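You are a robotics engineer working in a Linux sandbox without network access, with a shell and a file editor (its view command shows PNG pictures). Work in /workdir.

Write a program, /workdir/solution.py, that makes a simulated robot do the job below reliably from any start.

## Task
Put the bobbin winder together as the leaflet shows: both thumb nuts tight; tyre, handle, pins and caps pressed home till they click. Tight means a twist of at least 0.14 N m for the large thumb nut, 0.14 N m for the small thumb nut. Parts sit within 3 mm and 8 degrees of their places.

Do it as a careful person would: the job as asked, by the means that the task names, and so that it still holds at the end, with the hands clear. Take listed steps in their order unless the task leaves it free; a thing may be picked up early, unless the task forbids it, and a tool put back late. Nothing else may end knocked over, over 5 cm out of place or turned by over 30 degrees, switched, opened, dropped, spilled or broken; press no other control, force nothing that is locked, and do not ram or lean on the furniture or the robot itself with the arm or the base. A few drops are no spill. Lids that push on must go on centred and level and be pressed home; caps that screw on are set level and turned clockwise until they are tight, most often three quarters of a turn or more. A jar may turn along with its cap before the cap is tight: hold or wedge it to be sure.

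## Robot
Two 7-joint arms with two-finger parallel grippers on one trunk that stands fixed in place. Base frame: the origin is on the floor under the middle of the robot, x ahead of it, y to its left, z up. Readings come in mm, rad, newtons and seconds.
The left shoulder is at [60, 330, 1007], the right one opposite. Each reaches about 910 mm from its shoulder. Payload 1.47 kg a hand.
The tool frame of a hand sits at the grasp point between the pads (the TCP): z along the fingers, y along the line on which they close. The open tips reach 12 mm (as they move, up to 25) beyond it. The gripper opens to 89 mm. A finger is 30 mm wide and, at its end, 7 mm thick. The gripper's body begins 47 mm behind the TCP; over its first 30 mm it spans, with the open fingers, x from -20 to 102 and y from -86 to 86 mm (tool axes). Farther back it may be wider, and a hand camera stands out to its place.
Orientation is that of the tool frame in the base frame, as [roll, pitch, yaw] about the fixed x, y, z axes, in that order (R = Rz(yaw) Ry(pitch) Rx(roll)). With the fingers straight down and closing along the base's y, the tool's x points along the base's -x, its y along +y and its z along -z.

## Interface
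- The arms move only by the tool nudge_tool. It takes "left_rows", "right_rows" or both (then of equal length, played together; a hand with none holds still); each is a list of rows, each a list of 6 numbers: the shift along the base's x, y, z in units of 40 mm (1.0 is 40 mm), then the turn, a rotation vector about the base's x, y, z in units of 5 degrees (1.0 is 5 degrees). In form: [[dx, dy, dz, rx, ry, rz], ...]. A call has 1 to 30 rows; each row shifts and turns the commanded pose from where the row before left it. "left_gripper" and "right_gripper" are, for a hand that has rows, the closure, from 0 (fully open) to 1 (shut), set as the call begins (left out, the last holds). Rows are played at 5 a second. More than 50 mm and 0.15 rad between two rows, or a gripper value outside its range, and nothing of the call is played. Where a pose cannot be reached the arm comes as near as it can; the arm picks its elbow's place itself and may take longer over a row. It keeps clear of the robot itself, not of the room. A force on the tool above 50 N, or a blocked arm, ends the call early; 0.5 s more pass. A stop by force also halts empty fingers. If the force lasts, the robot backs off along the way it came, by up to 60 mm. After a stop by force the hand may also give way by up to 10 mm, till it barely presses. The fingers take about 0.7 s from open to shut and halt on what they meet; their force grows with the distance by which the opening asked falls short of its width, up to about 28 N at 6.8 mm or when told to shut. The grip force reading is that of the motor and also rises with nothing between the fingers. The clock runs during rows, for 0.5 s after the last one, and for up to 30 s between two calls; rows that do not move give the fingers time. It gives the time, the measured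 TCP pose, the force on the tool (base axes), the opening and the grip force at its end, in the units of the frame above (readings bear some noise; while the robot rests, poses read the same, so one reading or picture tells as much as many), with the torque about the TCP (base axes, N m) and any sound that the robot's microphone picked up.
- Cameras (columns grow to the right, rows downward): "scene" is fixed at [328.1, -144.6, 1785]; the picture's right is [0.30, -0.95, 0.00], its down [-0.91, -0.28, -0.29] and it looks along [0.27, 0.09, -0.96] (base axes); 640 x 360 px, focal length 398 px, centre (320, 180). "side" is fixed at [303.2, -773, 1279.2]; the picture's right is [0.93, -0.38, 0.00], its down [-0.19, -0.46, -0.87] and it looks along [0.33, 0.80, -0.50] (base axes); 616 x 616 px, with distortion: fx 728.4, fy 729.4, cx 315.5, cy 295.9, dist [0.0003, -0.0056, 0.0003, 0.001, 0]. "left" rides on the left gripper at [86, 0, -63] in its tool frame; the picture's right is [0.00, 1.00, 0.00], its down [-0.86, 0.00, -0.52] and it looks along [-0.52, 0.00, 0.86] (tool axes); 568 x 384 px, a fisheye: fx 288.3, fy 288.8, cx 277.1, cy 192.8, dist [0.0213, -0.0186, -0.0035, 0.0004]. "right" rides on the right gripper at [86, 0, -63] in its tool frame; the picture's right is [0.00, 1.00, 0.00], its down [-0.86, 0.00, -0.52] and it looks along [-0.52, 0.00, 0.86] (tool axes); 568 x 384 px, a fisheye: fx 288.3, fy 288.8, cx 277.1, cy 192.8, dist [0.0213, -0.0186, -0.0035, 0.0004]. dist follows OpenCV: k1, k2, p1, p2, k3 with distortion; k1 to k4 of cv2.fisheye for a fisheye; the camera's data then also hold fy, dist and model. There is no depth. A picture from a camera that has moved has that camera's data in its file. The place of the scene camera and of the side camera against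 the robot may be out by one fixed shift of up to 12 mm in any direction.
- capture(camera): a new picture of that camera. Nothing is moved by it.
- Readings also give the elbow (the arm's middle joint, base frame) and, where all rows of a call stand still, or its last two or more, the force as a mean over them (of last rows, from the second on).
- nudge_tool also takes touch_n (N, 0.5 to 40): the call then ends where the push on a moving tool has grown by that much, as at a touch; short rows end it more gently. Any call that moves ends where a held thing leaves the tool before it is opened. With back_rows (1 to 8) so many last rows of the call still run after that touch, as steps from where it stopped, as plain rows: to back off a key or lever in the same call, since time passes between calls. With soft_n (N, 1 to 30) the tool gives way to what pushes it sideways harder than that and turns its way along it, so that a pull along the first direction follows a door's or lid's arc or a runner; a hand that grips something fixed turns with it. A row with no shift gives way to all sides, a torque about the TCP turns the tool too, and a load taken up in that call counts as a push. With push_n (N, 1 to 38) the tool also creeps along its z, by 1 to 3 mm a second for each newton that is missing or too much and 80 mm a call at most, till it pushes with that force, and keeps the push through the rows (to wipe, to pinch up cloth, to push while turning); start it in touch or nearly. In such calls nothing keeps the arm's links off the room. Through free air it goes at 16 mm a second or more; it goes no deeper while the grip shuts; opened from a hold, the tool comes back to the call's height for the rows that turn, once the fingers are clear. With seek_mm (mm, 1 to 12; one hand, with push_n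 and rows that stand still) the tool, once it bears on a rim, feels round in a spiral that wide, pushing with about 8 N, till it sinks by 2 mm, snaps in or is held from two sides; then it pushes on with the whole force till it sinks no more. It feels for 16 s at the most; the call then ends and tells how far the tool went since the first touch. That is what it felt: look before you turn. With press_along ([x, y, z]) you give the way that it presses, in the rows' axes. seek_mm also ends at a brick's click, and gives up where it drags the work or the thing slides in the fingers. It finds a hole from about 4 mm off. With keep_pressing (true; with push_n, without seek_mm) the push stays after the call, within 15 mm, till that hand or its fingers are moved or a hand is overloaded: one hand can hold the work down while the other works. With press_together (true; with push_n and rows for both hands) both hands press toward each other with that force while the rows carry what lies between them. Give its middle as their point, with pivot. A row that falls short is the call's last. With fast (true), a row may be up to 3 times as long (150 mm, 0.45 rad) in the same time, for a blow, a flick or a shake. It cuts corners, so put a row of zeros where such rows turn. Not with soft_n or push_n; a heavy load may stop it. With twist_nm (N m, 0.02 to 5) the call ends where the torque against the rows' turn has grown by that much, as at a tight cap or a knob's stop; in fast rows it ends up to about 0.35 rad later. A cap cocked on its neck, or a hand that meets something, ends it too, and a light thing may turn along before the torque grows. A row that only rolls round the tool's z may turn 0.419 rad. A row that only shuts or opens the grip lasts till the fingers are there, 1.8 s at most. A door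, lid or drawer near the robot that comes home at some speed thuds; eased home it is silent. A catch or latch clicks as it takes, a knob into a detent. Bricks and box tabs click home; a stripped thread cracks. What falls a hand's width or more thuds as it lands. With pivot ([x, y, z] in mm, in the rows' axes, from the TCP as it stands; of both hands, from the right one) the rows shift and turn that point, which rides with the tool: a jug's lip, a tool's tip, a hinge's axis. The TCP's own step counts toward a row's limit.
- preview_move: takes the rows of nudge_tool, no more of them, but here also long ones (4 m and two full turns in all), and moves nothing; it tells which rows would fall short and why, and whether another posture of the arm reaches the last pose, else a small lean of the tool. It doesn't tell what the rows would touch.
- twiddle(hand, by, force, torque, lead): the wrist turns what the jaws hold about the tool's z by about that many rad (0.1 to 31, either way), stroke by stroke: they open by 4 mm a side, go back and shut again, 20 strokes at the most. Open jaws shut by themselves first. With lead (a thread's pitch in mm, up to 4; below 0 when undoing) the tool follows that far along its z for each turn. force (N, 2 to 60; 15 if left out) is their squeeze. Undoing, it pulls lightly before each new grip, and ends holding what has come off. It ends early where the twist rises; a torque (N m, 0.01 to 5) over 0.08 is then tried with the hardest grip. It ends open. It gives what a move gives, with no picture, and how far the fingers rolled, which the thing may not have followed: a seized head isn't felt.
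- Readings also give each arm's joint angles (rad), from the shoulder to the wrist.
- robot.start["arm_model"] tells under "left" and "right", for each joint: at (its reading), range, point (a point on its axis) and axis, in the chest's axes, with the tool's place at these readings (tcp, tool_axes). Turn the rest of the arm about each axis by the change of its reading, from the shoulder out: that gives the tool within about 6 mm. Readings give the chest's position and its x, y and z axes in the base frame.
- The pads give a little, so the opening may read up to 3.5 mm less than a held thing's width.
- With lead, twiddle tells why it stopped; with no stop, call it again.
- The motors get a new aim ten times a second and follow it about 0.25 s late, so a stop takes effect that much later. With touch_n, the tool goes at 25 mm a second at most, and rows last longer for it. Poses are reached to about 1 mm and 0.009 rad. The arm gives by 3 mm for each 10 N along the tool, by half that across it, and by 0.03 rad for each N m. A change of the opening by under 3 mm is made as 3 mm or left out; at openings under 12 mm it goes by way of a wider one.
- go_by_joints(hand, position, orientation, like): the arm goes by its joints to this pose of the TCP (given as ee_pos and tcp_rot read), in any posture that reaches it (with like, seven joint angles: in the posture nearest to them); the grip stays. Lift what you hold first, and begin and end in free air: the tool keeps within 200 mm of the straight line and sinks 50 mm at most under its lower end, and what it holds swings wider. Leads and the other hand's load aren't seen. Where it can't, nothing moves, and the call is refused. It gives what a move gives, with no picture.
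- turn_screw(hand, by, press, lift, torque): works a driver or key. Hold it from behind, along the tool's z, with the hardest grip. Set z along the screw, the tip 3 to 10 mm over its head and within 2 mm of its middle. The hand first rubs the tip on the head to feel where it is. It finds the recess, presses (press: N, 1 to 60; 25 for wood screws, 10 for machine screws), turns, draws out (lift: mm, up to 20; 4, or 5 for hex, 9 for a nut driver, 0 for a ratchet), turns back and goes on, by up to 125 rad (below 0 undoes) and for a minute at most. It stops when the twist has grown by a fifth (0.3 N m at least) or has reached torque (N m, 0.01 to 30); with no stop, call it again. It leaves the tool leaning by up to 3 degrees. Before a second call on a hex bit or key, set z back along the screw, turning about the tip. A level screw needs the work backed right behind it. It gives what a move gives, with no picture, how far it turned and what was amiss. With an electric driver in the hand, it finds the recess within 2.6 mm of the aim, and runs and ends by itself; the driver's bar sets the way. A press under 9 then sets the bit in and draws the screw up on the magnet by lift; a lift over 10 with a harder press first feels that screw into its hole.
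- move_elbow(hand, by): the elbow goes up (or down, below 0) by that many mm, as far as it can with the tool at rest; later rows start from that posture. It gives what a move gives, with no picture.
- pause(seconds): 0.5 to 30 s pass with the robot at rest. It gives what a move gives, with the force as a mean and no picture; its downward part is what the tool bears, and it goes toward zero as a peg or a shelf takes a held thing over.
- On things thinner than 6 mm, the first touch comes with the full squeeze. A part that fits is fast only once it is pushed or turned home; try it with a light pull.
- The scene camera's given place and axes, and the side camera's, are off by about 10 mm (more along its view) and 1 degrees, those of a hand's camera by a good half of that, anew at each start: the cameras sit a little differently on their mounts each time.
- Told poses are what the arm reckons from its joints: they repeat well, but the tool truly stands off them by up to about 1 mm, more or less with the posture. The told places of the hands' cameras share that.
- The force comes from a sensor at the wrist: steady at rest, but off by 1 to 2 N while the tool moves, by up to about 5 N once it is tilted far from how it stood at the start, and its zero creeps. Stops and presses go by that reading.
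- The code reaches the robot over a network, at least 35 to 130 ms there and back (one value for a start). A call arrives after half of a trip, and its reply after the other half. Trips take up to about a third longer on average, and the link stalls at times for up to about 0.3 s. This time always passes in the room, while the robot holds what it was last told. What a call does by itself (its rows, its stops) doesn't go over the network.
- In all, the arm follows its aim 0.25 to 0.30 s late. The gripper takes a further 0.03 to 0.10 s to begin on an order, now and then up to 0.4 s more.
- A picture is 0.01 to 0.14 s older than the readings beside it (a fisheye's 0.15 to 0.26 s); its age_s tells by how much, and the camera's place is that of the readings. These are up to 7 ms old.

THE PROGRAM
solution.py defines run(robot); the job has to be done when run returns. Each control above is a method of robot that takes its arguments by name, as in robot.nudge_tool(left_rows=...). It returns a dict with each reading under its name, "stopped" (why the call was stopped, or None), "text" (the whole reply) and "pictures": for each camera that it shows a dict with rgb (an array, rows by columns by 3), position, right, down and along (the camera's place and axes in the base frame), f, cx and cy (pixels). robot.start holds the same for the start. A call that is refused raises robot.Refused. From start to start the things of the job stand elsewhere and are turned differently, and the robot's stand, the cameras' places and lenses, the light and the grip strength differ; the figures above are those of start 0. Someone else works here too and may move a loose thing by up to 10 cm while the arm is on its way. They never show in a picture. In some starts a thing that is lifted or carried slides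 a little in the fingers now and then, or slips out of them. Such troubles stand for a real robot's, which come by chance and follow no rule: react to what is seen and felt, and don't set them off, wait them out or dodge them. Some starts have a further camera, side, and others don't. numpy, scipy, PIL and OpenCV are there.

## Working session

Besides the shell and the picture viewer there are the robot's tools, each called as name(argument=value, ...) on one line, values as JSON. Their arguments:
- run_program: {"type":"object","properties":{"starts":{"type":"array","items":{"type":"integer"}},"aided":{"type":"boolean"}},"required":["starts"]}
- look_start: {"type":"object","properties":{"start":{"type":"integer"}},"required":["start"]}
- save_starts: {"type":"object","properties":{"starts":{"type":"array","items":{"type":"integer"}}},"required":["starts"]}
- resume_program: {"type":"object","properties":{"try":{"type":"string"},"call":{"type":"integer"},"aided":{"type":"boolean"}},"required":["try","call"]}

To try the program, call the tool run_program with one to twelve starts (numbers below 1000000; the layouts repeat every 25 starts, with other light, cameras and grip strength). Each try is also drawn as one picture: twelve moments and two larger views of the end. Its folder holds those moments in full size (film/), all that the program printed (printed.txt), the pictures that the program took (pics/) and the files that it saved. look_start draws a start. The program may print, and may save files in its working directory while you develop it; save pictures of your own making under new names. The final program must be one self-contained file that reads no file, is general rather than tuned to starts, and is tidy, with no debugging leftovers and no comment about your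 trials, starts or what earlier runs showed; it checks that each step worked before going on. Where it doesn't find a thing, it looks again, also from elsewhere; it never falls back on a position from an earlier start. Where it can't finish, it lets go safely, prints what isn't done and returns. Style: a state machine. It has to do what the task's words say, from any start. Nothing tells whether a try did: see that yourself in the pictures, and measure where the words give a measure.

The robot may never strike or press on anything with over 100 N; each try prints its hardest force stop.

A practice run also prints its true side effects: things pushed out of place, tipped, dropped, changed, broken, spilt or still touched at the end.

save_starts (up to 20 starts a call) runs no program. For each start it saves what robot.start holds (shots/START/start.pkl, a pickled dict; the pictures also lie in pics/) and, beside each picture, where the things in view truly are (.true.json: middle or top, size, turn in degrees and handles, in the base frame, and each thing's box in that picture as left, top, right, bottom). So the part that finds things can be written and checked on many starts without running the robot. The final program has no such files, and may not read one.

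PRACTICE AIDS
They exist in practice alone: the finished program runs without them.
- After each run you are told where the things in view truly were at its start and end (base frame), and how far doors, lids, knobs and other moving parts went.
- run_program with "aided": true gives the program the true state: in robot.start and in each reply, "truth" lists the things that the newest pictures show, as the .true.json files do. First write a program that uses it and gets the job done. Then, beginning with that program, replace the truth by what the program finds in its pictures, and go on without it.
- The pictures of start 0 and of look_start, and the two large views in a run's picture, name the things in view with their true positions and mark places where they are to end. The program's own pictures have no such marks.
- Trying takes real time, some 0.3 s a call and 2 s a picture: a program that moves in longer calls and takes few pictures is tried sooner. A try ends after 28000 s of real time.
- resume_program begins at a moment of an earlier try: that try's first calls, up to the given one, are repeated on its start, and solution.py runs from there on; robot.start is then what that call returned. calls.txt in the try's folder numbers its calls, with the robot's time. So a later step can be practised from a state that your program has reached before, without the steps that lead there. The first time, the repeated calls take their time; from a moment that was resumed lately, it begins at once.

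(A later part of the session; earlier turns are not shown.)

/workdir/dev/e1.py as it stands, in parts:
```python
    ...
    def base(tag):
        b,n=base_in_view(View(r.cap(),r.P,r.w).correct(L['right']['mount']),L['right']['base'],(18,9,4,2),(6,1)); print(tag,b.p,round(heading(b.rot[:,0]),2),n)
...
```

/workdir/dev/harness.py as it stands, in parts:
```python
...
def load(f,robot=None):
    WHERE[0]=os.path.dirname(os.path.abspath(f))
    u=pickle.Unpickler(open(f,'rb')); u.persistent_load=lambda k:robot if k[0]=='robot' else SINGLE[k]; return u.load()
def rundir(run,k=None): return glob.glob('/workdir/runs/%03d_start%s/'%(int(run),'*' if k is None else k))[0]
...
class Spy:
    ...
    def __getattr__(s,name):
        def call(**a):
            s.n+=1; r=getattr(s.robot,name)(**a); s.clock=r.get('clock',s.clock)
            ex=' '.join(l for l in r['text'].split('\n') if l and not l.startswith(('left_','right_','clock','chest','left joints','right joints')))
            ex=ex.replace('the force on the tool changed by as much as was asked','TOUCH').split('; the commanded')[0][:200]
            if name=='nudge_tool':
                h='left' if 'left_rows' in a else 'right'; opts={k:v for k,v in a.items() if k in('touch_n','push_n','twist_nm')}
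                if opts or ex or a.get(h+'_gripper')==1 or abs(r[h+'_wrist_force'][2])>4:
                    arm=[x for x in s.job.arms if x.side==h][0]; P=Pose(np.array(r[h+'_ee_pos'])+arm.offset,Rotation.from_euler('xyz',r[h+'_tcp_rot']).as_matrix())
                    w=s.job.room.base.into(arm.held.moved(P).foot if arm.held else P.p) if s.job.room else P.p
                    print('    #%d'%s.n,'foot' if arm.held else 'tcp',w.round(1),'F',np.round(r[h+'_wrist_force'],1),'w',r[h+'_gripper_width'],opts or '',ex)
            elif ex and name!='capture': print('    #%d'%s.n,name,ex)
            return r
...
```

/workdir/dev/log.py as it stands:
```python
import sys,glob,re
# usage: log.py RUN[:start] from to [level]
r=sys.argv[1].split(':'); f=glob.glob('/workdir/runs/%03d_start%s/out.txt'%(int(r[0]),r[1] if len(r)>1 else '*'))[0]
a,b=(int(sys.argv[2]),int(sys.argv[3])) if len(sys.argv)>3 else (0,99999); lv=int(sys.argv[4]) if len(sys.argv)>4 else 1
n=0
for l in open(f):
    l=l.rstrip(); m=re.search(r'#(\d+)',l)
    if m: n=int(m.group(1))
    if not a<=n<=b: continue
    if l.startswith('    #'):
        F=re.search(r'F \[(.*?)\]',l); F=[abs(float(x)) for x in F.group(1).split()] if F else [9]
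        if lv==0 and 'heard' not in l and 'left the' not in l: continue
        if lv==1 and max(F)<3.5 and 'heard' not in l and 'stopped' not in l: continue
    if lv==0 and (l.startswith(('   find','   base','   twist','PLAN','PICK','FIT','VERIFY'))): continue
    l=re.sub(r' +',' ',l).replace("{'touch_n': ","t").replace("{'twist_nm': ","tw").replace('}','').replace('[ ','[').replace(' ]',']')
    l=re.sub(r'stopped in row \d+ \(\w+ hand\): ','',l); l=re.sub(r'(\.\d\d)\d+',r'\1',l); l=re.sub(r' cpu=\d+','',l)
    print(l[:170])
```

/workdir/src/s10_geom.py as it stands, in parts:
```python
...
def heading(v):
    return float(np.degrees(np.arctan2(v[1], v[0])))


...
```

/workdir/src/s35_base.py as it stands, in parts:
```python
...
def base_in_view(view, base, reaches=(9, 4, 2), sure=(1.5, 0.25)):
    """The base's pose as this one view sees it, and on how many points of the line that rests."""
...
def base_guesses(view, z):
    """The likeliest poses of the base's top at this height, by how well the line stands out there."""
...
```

View /workdir/runs/018_start4/fits.png

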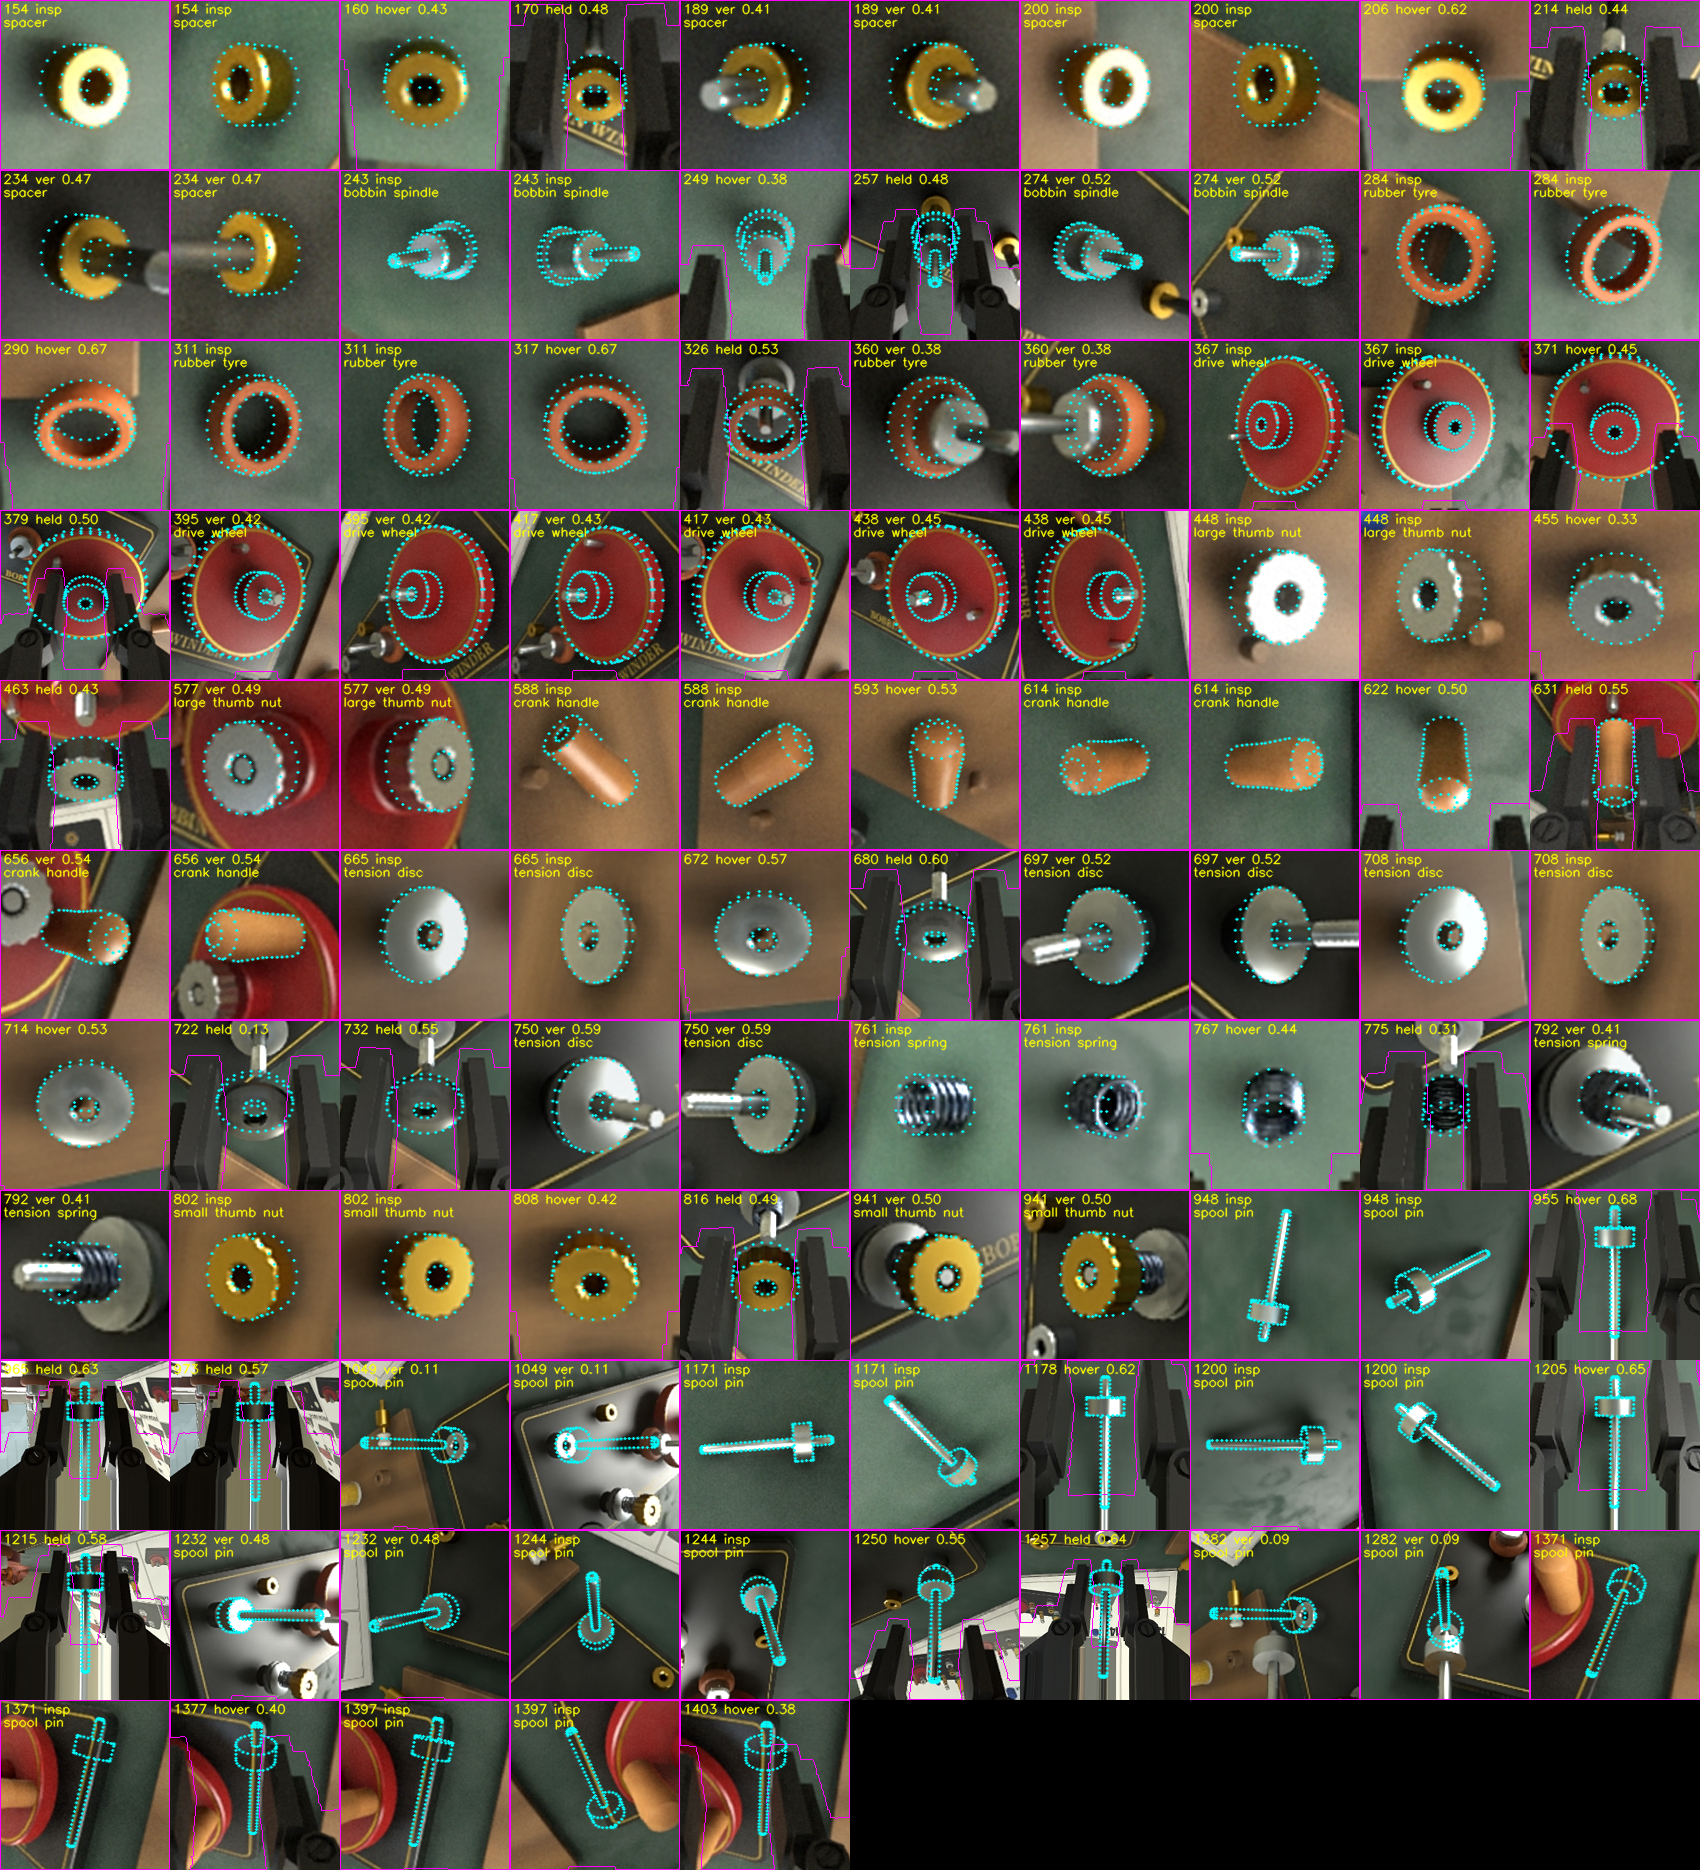

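```bash
cd /workdir && sed -i "s/ex=ex.replace('the force/ex=re.sub(r'stops so far: \\\\d+ ?','',ex); ex=ex.replace('the force/" dev/harness.py && sed -i 's/    l=l.rstrip();/    l=re.sub(r"stops so far: \\d+ ?","",l).rstrip()\n    if re.fullmatch(r"    #\\d+ (pause|go_by_joints)",l): continue\n   /' dev/log.py && python dev/log.py 18 1160 1290 1 | head -70; ls runs/018_start4/v | tr '\n' ' ' | cut -c 700-; cat dev/mont.py
```

```text
INSPECT #1161 spool pin t=1697
 seen spool pin [613.9 53.9 749.] moved [-0.2 0.1 0.5] tilt 98 hd -175 m 0.55 c 0.82 spool_pin:51
PLAN #1171 spool pin t=1721
PICK #1171 spool pin t=1721
 carry 9.4 grip 1.2 [l l58 to31 y-0 top o30 c4.7] [l l40 to-27 y0 low o30 c3.6]
 hover [0.49 -0.01 -0.01] 0.62 68
FIT #1182 spool pin t=1740
Setback in FIT: the left arm refused a move: it found no way there; nothing moved
RECOVER #1184 spool pin t=1741
 #1188 foot [-107.1 -64.1 -1.1] F [0.3 0.2 -1.9] w 21.6 t2.5 TOUCH
INSPECT #1193 spool pin t=1758
 seen spool pin [603.6 -37.1 748.9] moved [-0.8 0.3 0.7] tilt 99 hd 134 m 0.56 c 0.78 spool_pin:60
PLAN #1200 spool pin t=1769
PICK #1200 spool pin t=1769
 carry 9.3 grip 1.0 [l l59 to-12 y-0 top o30 c4.2] [l l40 to-34 y0 low o30 c4.0]
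 hover [0.52 -0.29 0.01] 0.65 72
FIT #1209 spool pin t=1783
 base 51 [743.53 -7.97 755.95] -3.43
 held [0.23 0.13 0.67] 0.4 m 0.58 slid [0.93 -0.83 0.56] 1.5 m 0.63
 #1219 foot [29.2 93.3 10.] F [-0.2 1.5 -2.1] w 21.2 t6 TOUCH
 #1220 foot [28.4 92.8 4.3] F [8.9 -2. 3.] w 21.2 {'push_n': 8 the left tool went since the first touch: [-2.0, -0.2, -6.2]
Setback in FIT: the left arm fell short: None
RECOVER #1222 spool pin t=1816
VERIFY #1225 spool pin t=1822
 base 63 [742.22 -7.47 755.95] -3.19
 on post [(2.6, 0.39, 0.83), (5.0, 0.48, 0.82), (5.2, 0.47, 0.82)]
Setback in VERIFY: the spool pin has not gone all the way down
RECOVER #1232 spool pin t=1829
INSPECT #1234 spool pin t=1833
 seen spool pin [776.7 82.4 800.2] moved [-0.3 -0.1 -0.3] tilt 1 hd 148 m 0.51 c 0.84 spool_pin:16
PLAN #1244 spool pin t=1845
PICK #1244 spool pin t=1845
 carry 3.0 grip 0.4 [l l21 to-18 y0 low o30 c0.9] [l l20 to27 y0 low o30 c1.7]
 hover [0.07 0.35 -0.04] 0.55 54
FIT #1254 spool pin t=1860
 base 65 [742.08 -7.21 755.95] -3.05
 held [0.69 0.04 -0.11] 0.9 m 0.64 slid [1.68 0.03 -0.62] 1.1 m 0.65
 #1262 foot [31. 92.1 7.] F [1.1 1.5 -2.2] w 22.0 t4 TOUCH
VERIFY #1265 spool pin t=1881
Setback in VERIFY: the left arm finds no free way
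RECOVER #1266 spool pin t=1882
VERIFY #1271 spool pin t=1892
 base 75 [742.18 -7.83 755.95] -3.08
 on post [(0.5, 0.09, 0.74), (0.5, 0.09, 0.74), (2.6, 0.09, 0.73)]
SURVEY #1282 spool pin t=1904
 find cotton spool [772. 265. 769.] tilt 0 cotton_spool:87
 find spool cap [677. 265. 753.] tilt 0 spool_cap:62
 find thread guide [823. 173. 755.] tilt 90 thread_guide:44
 find felt pad [677. 195. 757.] tilt 3 felt_pad:38
 find brass bobbin [584. -469. 746.] tilt 0 brass_bobbin:37
 find bobbin cap [672. -260. 755.] tilt 0 bobbin_cap:33
 find spool pin [746. -123. 756.] tilt 89 spool_pin:13
ng 0434.png 0438.png 0442.png 0448.png 0455.png 0463.png 0472.png 0573.png 0577.png 0581.png 0588.png 0593.png 0610.png 0614.png 0622.png 0631.png 0643.png 0652.png 0656.png 0660.png 0665.png 0672.png 0680.png 0693.png 0697.png 0702.png 0708.png 0714.png 0722.png 0732.png 0746.png 0750.png 0755.png 0761.png 0767.png 0775.png 0788.png 0792.png 0796.png 0802.png 0808.png 0816.png 0826.png 0937.png 0941.png 0944.png 0948.png 0955.png 0965.png 0973.png 0988.png 1006.png 1024.png 1043.png 1049.png 1053.png 1057.png 1060.png 1066.png 1069.png 1072.png 1075.png 1080.png 1083.png 1086.png 1089.png 1092.png 1095.png 1098.png 1101.png 1104.png 1107.png 1110.png 1113.png 1117.png 1120.png 1123.png 1128.png 1131.png 1134.png 1137.png 1140.png 1143.png 1146.png 1149.png 1152.png 1155.png 1158.png 1161.png 1166.png 1171.png 1178.png 1197.png 1200.png 1205.png 1215.png 1229.png 1232.png 1238.png 1244.png 1250.png 1257.png 1276.png 1282.png 1286.png 1290.png 1293.png 1296.png 1299.png 1302.png 1305.png 1308.png 1311.png 1314.png 1317.png 1320.png 1323.png 1327.png 1330.png 1333.png 1336.png 1339.png 1342.png 1345.png 1348.png 1351.png 1354.png 1357.png 1360.png 1364.png 1371.png 1377.png 1389.png 1394.png 1397.png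 1403.png 
import sys,glob,cv2,numpy as np
def mont(files,cols,out='/tmp/a.png',scale=1,rot=False):
    ims=[]
    for f in files:
        im=cv2.imread(f) if isinstance(f,str) else f
        if rot: im=im[::-1,::-1].copy()
        if scale!=1: im=cv2.resize(im,None,fx=scale,fy=scale,interpolation=cv2.INTER_CUBIC if scale>1 else cv2.INTER_AREA)
        if isinstance(f,str): cv2.putText(im,f.split('/')[-1][:-4],(4,14),0,0.45,(0,255,255),1)
        ims.append(im)
    h=max(i.shape[0] for i in ims); w=max(i.shape[1] for i in ims)
    W=np.zeros((h*((len(ims)+cols-1)//cols),w*cols,3),np.uint8)
    for k,i in enumerate(ims): W[(k//cols)*h:(k//cols)*h+i.shape[0],(k%cols)*w:(k%cols)*w+i.shape[1]]=i
    cv2.imwrite(out,W)
if __name__=='__main__':
    mont(sys.argv[3:],int(sys.argv[1]),scale=float(sys.argv[2]))
```

```bash
cd /workdir/runs/018_start4/v && python /workdir/dev/mont.py 3 0.8 0965.png 0988.png 1043.png 1257.png 1276.png 1282.png; grep -n "#97[5-9]\|#98[0-3]\|#126[0-9]" ../out.txt | cut -c1-220; sed -n '976,983p;1260,1266p' ../calls.txt
```

```text
465:    #975 foot [30.8 91.6 14.9] F [ 0.2  1.1 -1.7] w 21.2 {'touch_n': 6} 
466:    #976 foot [29.9 91.9 10.2] F [-0.7  0.7  0.1] w 21.2 {'touch_n': 4} 
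467:    #977 foot [29.9 91.9  8.3] F [-2.6  1.5  4.3] w 21.2 {'touch_n': 6} 
468:    #978 foot [30.  91.6  5.7] F [ 0.7  0.  -0.9] w 21.2 {'touch_n': 4} stopped in row 8 (left hand): TOUCH
469:    #979 foot [28.5 92.   4.5] F [-1.9 -0.3  5.8] w 21.2 {'push_n': 12} the left tool went since the first touch: [-2.7, 0.0, -1.6]
471:RECOVER #981 spool pin t=1481 cpu=79
472:PRESS #983 spool pin t=1485 cpu=79
747:    #1260 foot [30.5 92.2  9.5] F [-0.6  2.5 -2. ] w 22.0 {'touch_n': 4} stops so far: 3
748:    #1261 foot [30.9 92.3  8.3] F [-1.   2.7  1.3] w 22.0 {'touch_n': 6} stops so far: 3
749:    #1262 foot [31.  92.1  7. ] F [ 1.1  1.5 -2.2] w 22.0 {'touch_n': 4} stops so far: 3 stopped in row 7 (left hand): TOUCH
750:    #1263 foot [31.2 92.5  4.6] F [-0.5  1.4 -1.8] w 22.0 {'push_n': 8} left hand out of reach, approached as far as the arm can: row 3 (row 3: joint 7 at its end (1 is at the shoulder); short by 0.0 mm and 0.0 rad) 
751:    #1264 tcp [23.3 91.9 42.1] F [ 0.   0.8 -2.3] w 30.8  stops so far: 3
752:    #1265 tcp [22.9 92.1 86.2] F [ 0.   0.9 -2.1] w 30.8  stops so far: 3
753:VERIFY #1265 spool pin t=1881 cpu=103
754:    #1266 tcp [23.  91.9 86.5] F [ 0.   0.7 -1.9] w 6.0  stops so far: 3
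756:RECOVER #1266 spool pin t=1882 cpu=103
757:    #1267 tcp [23.  92.  86.5] F [ 0.   0.9 -1.9] w 6.0  left hand out of reach, approached as far as the arm can: row 1 (row 1: joint 7 at its end (1 is at the shoulder); short by 10.0 mm and 0.0 rad) stops so far: 
758:    #1268 tcp [ 22.8  91.8 104.4] F [-0.2  0.7 -3. ] w 6.0  left hand out of reach, approached as far as the arm can: row 2 (row 2: joint 7 at its end (1 is at the shoulder); short by 16.0 mm and 0.0 rad) stops so fa
759:    #1269 go_by_joints stops so far: 3
976 1458.0 s nudge_tool
977 1458.8 s nudge_tool
978 1460.8 s nudge_tool
979 1478.0 s nudge_tool
980 1479.5 s nudge_tool
981 1480.9 s nudge_tool
982 1482.5 s nudge_tool
983 1485.2 s go_by_joints
1260 1867.9 s nudge_tool
1261 1869.8 s nudge_tool
1262 1878.7 s nudge_tool
1263 1879.8 s nudge_tool
1264 1881.2 s nudge_tool
1265 1882.5 s nudge_tool
1266 1883.3 s nudge_tool
```

View /tmp/a.png

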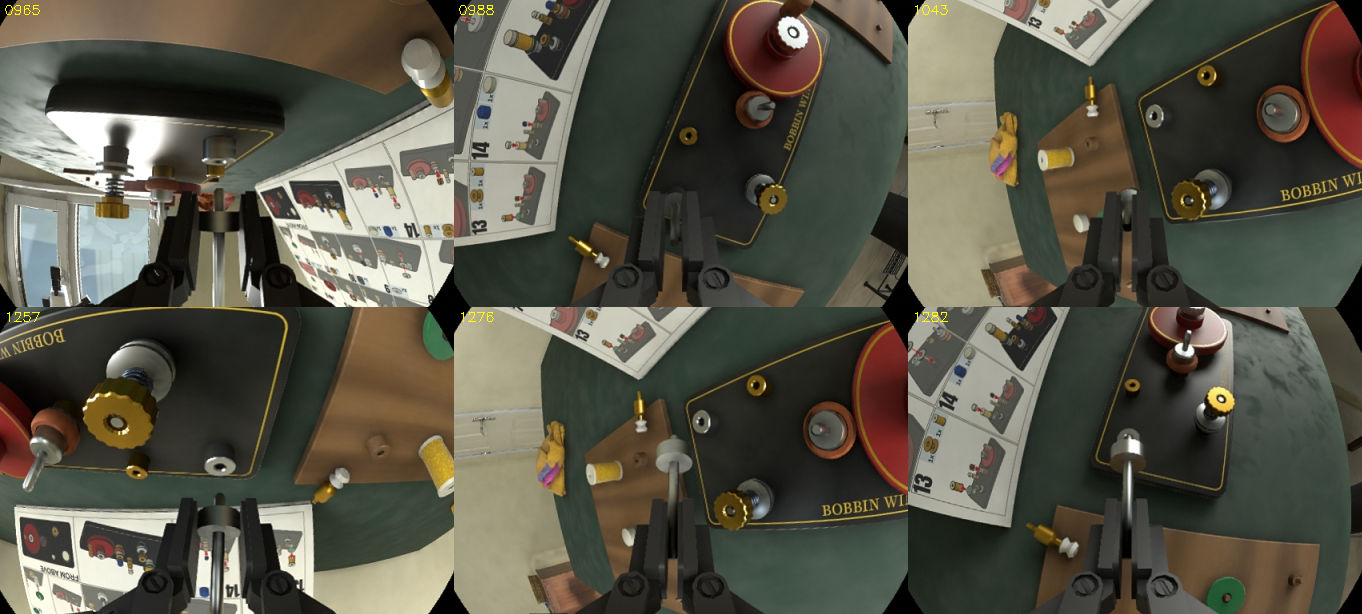

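```bash
cd /workdir && sed -n '/^INSPECT #1161/,/#1216/p' runs/018_start4/out.txt | grep -v "pause\|go_by_joints stops so far: 3$" | cut -c1-190; cd runs/018_start4/v && python /workdir/dev/mont.py 3 0.7 1161.png 1166.png 1171.png 1178.png 1197.png 1200.png 1205.png 1215.png 1060.png
```

```text
INSPECT #1161 spool pin t=1697 cpu=97
    #1164 tcp [-120.1  -32.3   30. ] F [-1.   0.6  0.9] w 0.0  stops so far: 3
    #1167 tcp [-120.4  -32.7   41.5] F [-0.6  0.3  0.7] w 0.0  stops so far: 3
   seen spool pin [613.9  53.9 749. ] moved [-0.2  0.1  0.5] tilt 98 hd -175 m 0.55 c 0.82 spool_pin:51
PLAN #1171 spool pin t=1721 cpu=98
PICK #1171 spool pin t=1721 cpu=98
  carry 9.4 grip 1.2 [l l58 to31 y-0 top o30 c4.7] [l l40 to-27 y0 low o30 c3.6]
    #1173 tcp [-372.1  465.4  267. ] F [ 0.5  0.3 -2. ] w 30.0  stops so far: 3
    #1176 tcp [-127.    54.5   56.2] F [ 0.2  0.3 -2.3] w 30.0  stops so far: 3
   hover [ 0.49 -0.01 -0.01] 0.62 68
    #1179 tcp [-127.4   54.8   16.9] F [ 0.1  0.2 -2. ] w 30.0 {'touch_n': 6} stops so far: 3
    #1180 tcp [-126.8   54.6   11.1] F [ 0.   0.4 -2. ] w 30.0 {'touch_n': 4} stops so far: 3
    #1181 tcp [-126.7   54.4   12.2] F [ 0.1  0.4 -2.2] w 21.6  stops so far: 3
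    #1182 foot [-93.8  58.9  43. ] F [ 0.2  0.4 -2.9] w 21.6  stops so far: 3
FIT #1182 spool pin t=1740 cpu=99
    #1183 foot [-93.6  58.9  75.3] F [ 0.1  0.4 -2.8] w 21.6  stops so far: 3
Setback in FIT: the left arm refused a move: it found no way there; nothing moved
RECOVER #1184 spool pin t=1741 cpu=99
    #1185 foot [-93.9  59.1 125.1] F [ 0.   0.1 -2.7] w 21.6  stops so far: 3
    #1187 foot [-107.5  -63.8    4.6] F [ 0.4  0.1 -2.7] w 21.6 {'touch_n': 4.5} stops so far: 3
    #1188 foot [-107.1  -64.1   -1.1] F [ 0.3  0.2 -1.9] w 21.6 {'touch_n': 2.5} stops so far: 3 stopped in row 9 (left hand): TOUCH
    #1189 tcp [-132.6  -41.4   11.9] F [ 0.2  0.5 -2.1] w 29.2  stops so far: 3
    #1190 tcp [-132.6  -41.1   57.1] F [ 0.2  0.4 -2.1] w 29.2  stops so far: 3
    #1191 tcp [-133.   -41.2   61.8] F [ 0.   0.6 -2.2] w 29.2  stops so far: 3
INSPECT #1193 spool pin t=1758 cpu=99
    #1194 tcp [-372.6  465.8  266.6] F [ 0.3  0.4 -2. ] w 0.0  stops so far: 3
   seen spool pin [603.6 -37.1 748.9] moved [-0.8  0.3  0.7] tilt 99 hd 134 m 0.56 c 0.78 spool_pin:60
PLAN #1200 spool pin t=1769 cpu=99
PICK #1200 spool pin t=1769 cpu=100
  carry 9.3 grip 1.0 [l l59 to-12 y-0 top o30 c4.2] [l l40 to-34 y0 low o30 c4.0]
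    #1201 tcp [-173.9   14.1   60.6] F [ 0.2  0.5 -2.2] w 30.0  stops so far: 3
    #1203 tcp [-131.   -43.1   58.8] F [ 0.2  0.5 -2.2] w 30.0  stops so far: 3
   hover [ 0.52 -0.29  0.01] 0.65 72
    #1206 tcp [-131.5  -42.8   20.8] F [ 0.1  0.4 -2.1] w 30.0 {'touch_n': 6} stops so far: 3
    #1207 tcp [-131.   -43.5   13.9] F [ 0.1  0.6 -2.4] w 30.0 {'touch_n': 4} stops so far: 3
    #1208 tcp [-131.   -43.6   14. ] F [-0.1  0.5 -2.1] w 21.2  stops so far: 3
    #1209 foot [-108.1  -64.5   44.2] F [ 0.6  0.8 -2.8] w 21.2  stops so far: 3
FIT #1209 spool pin t=1783 cpu=100
    #1210 foot [-108.   -64.5   68.7] F [ 0.1  0.9 -2.4] w 21.2  stops so far: 3
    #1213 foot [29.3 92.6 25.8] F [ 0.   0.6 -2.6] w 21.2  stops so far: 3
   base 51 [743.53  -7.97 755.95] -3.43
   held [0.23 0.13 0.67] 0.4 m 0.58 slid [ 0.93 -0.83  0.56] 1.5 m 0.63
    #1216 foot [29.6 92.  19.9] F [ 0.   0.8 -2.6] w 21.2  stops so far: 3
```

View /tmp/a.png

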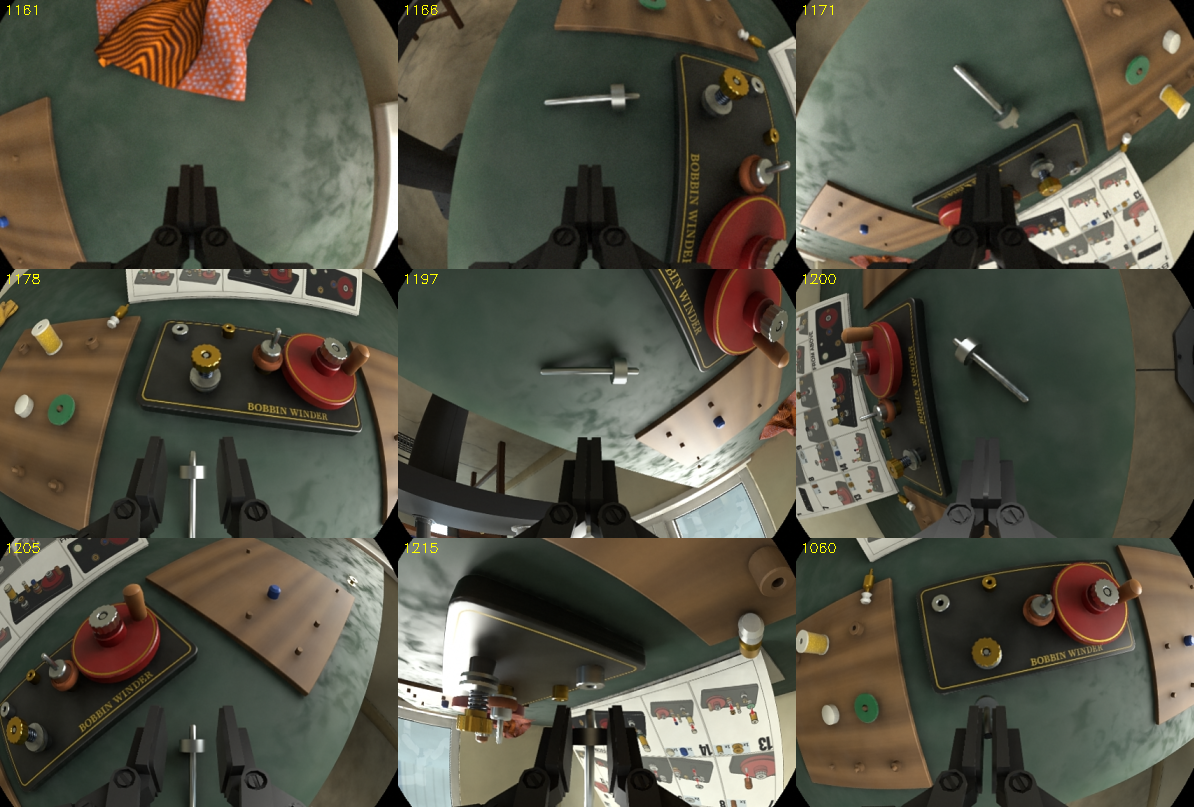

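```bash
cd /workdir && cat > dev/t12.py <<'E'
import sys; sys.path.insert(0,'/workdir/dev')
from harness import *
import json
R=rundir(18)
job,st=load(glob.glob(R+'ck/1209_*')[0])
for f in sorted(glob.glob(R+'ck/inspect_1[12]*')+glob.glob(R+'ck/verify_1*'),key=lambda f:f[-8:]):
    o=load(f); views=o[2] if 'inspect' in f else o[3]
    for v in views:
        out=[]
        for g in [job.room.base]+base_guesses(v,job.room.base.p[2])[:1]:
            b,c=base_in_view(v,g,(9,5,3,2),(3,.25)); out.append((c,b.p.round(1),round(heading(b.rot[:,0]),1)))
        print(v.file,out)
o=load(glob.glob(R+'ck/survey_1161*')[0])
for v in o[1]:
    b,c=base_in_view(v,job.room.base,(9,5,3,2),(3,.25))
    if c>30: print(v.file,c,b.p.round(1),round(heading(b.rot[:,0]),1))
E
python dev/t12.py; sed -n '1172,1214p' runs/018_start4/calls.txt | tr '\n' ';'; cat runs/018_start4/printed.txt | tail -5
```

```text
v/1043 [(55, array([739.3,  -1.7, 746.9]), 0.5), (77, array([735.3,  -9.6, 756. ]), 0.4)]
v/1049 [(54, array([736. ,  -8.5, 760.7]), 0.5), (55, array([735.9,  -9.9, 759.1]), 0.5)]
v/1166 [(67, array([742.5,  -8.2, 756. ]), -3.5), (67, array([742.5,  -8.2, 756. ]), -3.5)]
v/1171 [(66, array([743.5,  -8. , 755.5]), -4.0), (66, array([743.5,  -8. , 755.5]), -4.0)]
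v/1197 [(27, array([742.8,  -8.1, 756.4]), -3.6), (26, array([798.1, -67.3, 759.3]), 86.4)]
v/1200 [(67, array([743.6,  -8.3, 755.8]), -3.6), (66, array([743.7,  -8.4, 755.8]), -3.5)]
v/1229 [(52, array([742.1,  -8. , 755.9]), -3.2), (44, array([684.7,  47.1, 741.8]), 86.8)]
v/1232 [(63, array([742.2,  -7.5, 756. ]), -3.2), (63, array([742.2,  -7.5, 756. ]), -3.2)]
v/1238 [(74, array([742.1,  -7.1, 756.2]), -3.2), (74, array([742.1,  -7.1, 756.2]), -3.2)]
v/1244 [(65, array([742.3,  -7.8, 755.9]), -3.2), (11, array([1041.4, -184.2,  746.3]), 35.2)]
v/1276 [(78, array([742.2,  -7.2, 756.2]), -3.1), (78, array([742.2,  -7.1, 756.2]), -3.1)]
v/1282 [(75, array([742.2,  -7.8, 756.3]), -3.1), (77, array([742.2,  -7.8, 756.3]), -3.1)]
v/1072 89 [743.1  -8.2 755.7] -3.6
v/1075 102 [743.2  -7.6 756. ] -3.6
v/1080 87 [743.1  -7.8 755.9] -3.6
v/1083 64 [743.   -7.8 756. ] -3.6
v/1092 48 [742.9  -8.  755.7] -3.5
v/1095 47 [742.9  -7.6 756.2] -3.6
v/1120 69 [742.9  -8.1 755.6] -3.6
v/1123 101 [742.9  -7.8 756. ] -3.7
v/1128 116 [743.3  -7.8 755.7] -3.6
v/1131 74 [743.3  -8.  755.1] -3.6
v/1140 42 [743.8  -8.2 755.5] -3.7
v/1143 52 [743.5  -7.7 755.8] -3.6
1172 1725.7 s go_by_joints;1173 1726.7 s nudge_tool;1174 1728.8 s go_by_joints;1175 1731.0 s go_by_joints;1176 1731.8 s nudge_tool;1177 1732.8 s pause;1178 1732.9 s capture;1179 1735.2 s nudge_tool;1180 1737.0 s nudge_tool;1181 1738.0 s nudge_tool;1182 1739.8 s nudge_tool;1183 1740.9 s nudge_tool;1184 1742.6 s nudge_tool;1185 1745.4 s go_by_joints;1186 1747.7 s nudge_tool;1187 1750.0 s nudge_tool;1188 1751.0 s nudge_tool;1189 1752.4 s nudge_tool;1190 1753.2 s nudge_tool;1191 1756.3 s go_by_joints;1192 1757.8 s go_by_joints;1193 1760.0 s nudge_tool;1194 1762.9 s go_by_joints;1195 1764.0 s pause;1196 1764.1 s capture;1197 1767.6 s go_by_joints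;1198 1768.7 s pause;1199 1768.8 s capture;1200 1771.8 s nudge_tool;1201 1774.2 s go_by_joints;1202 1775.0 s nudge_tool;1203 1776.1 s pause;1204 1776.1 s capture;1205 1778.5 s nudge_tool;1206 1780.5 s nudge_tool;1207 1781.5 s nudge_tool;1208 1783.3 s nudge_tool;1209 1784.2 s nudge_tool;1210 1786.2 s go_by_joints;1211 1788.1 s go_by_joints;1212 1789.3 s nudge_tool;1213 1790.3 s pause;1214 1790.4 s capture;
```

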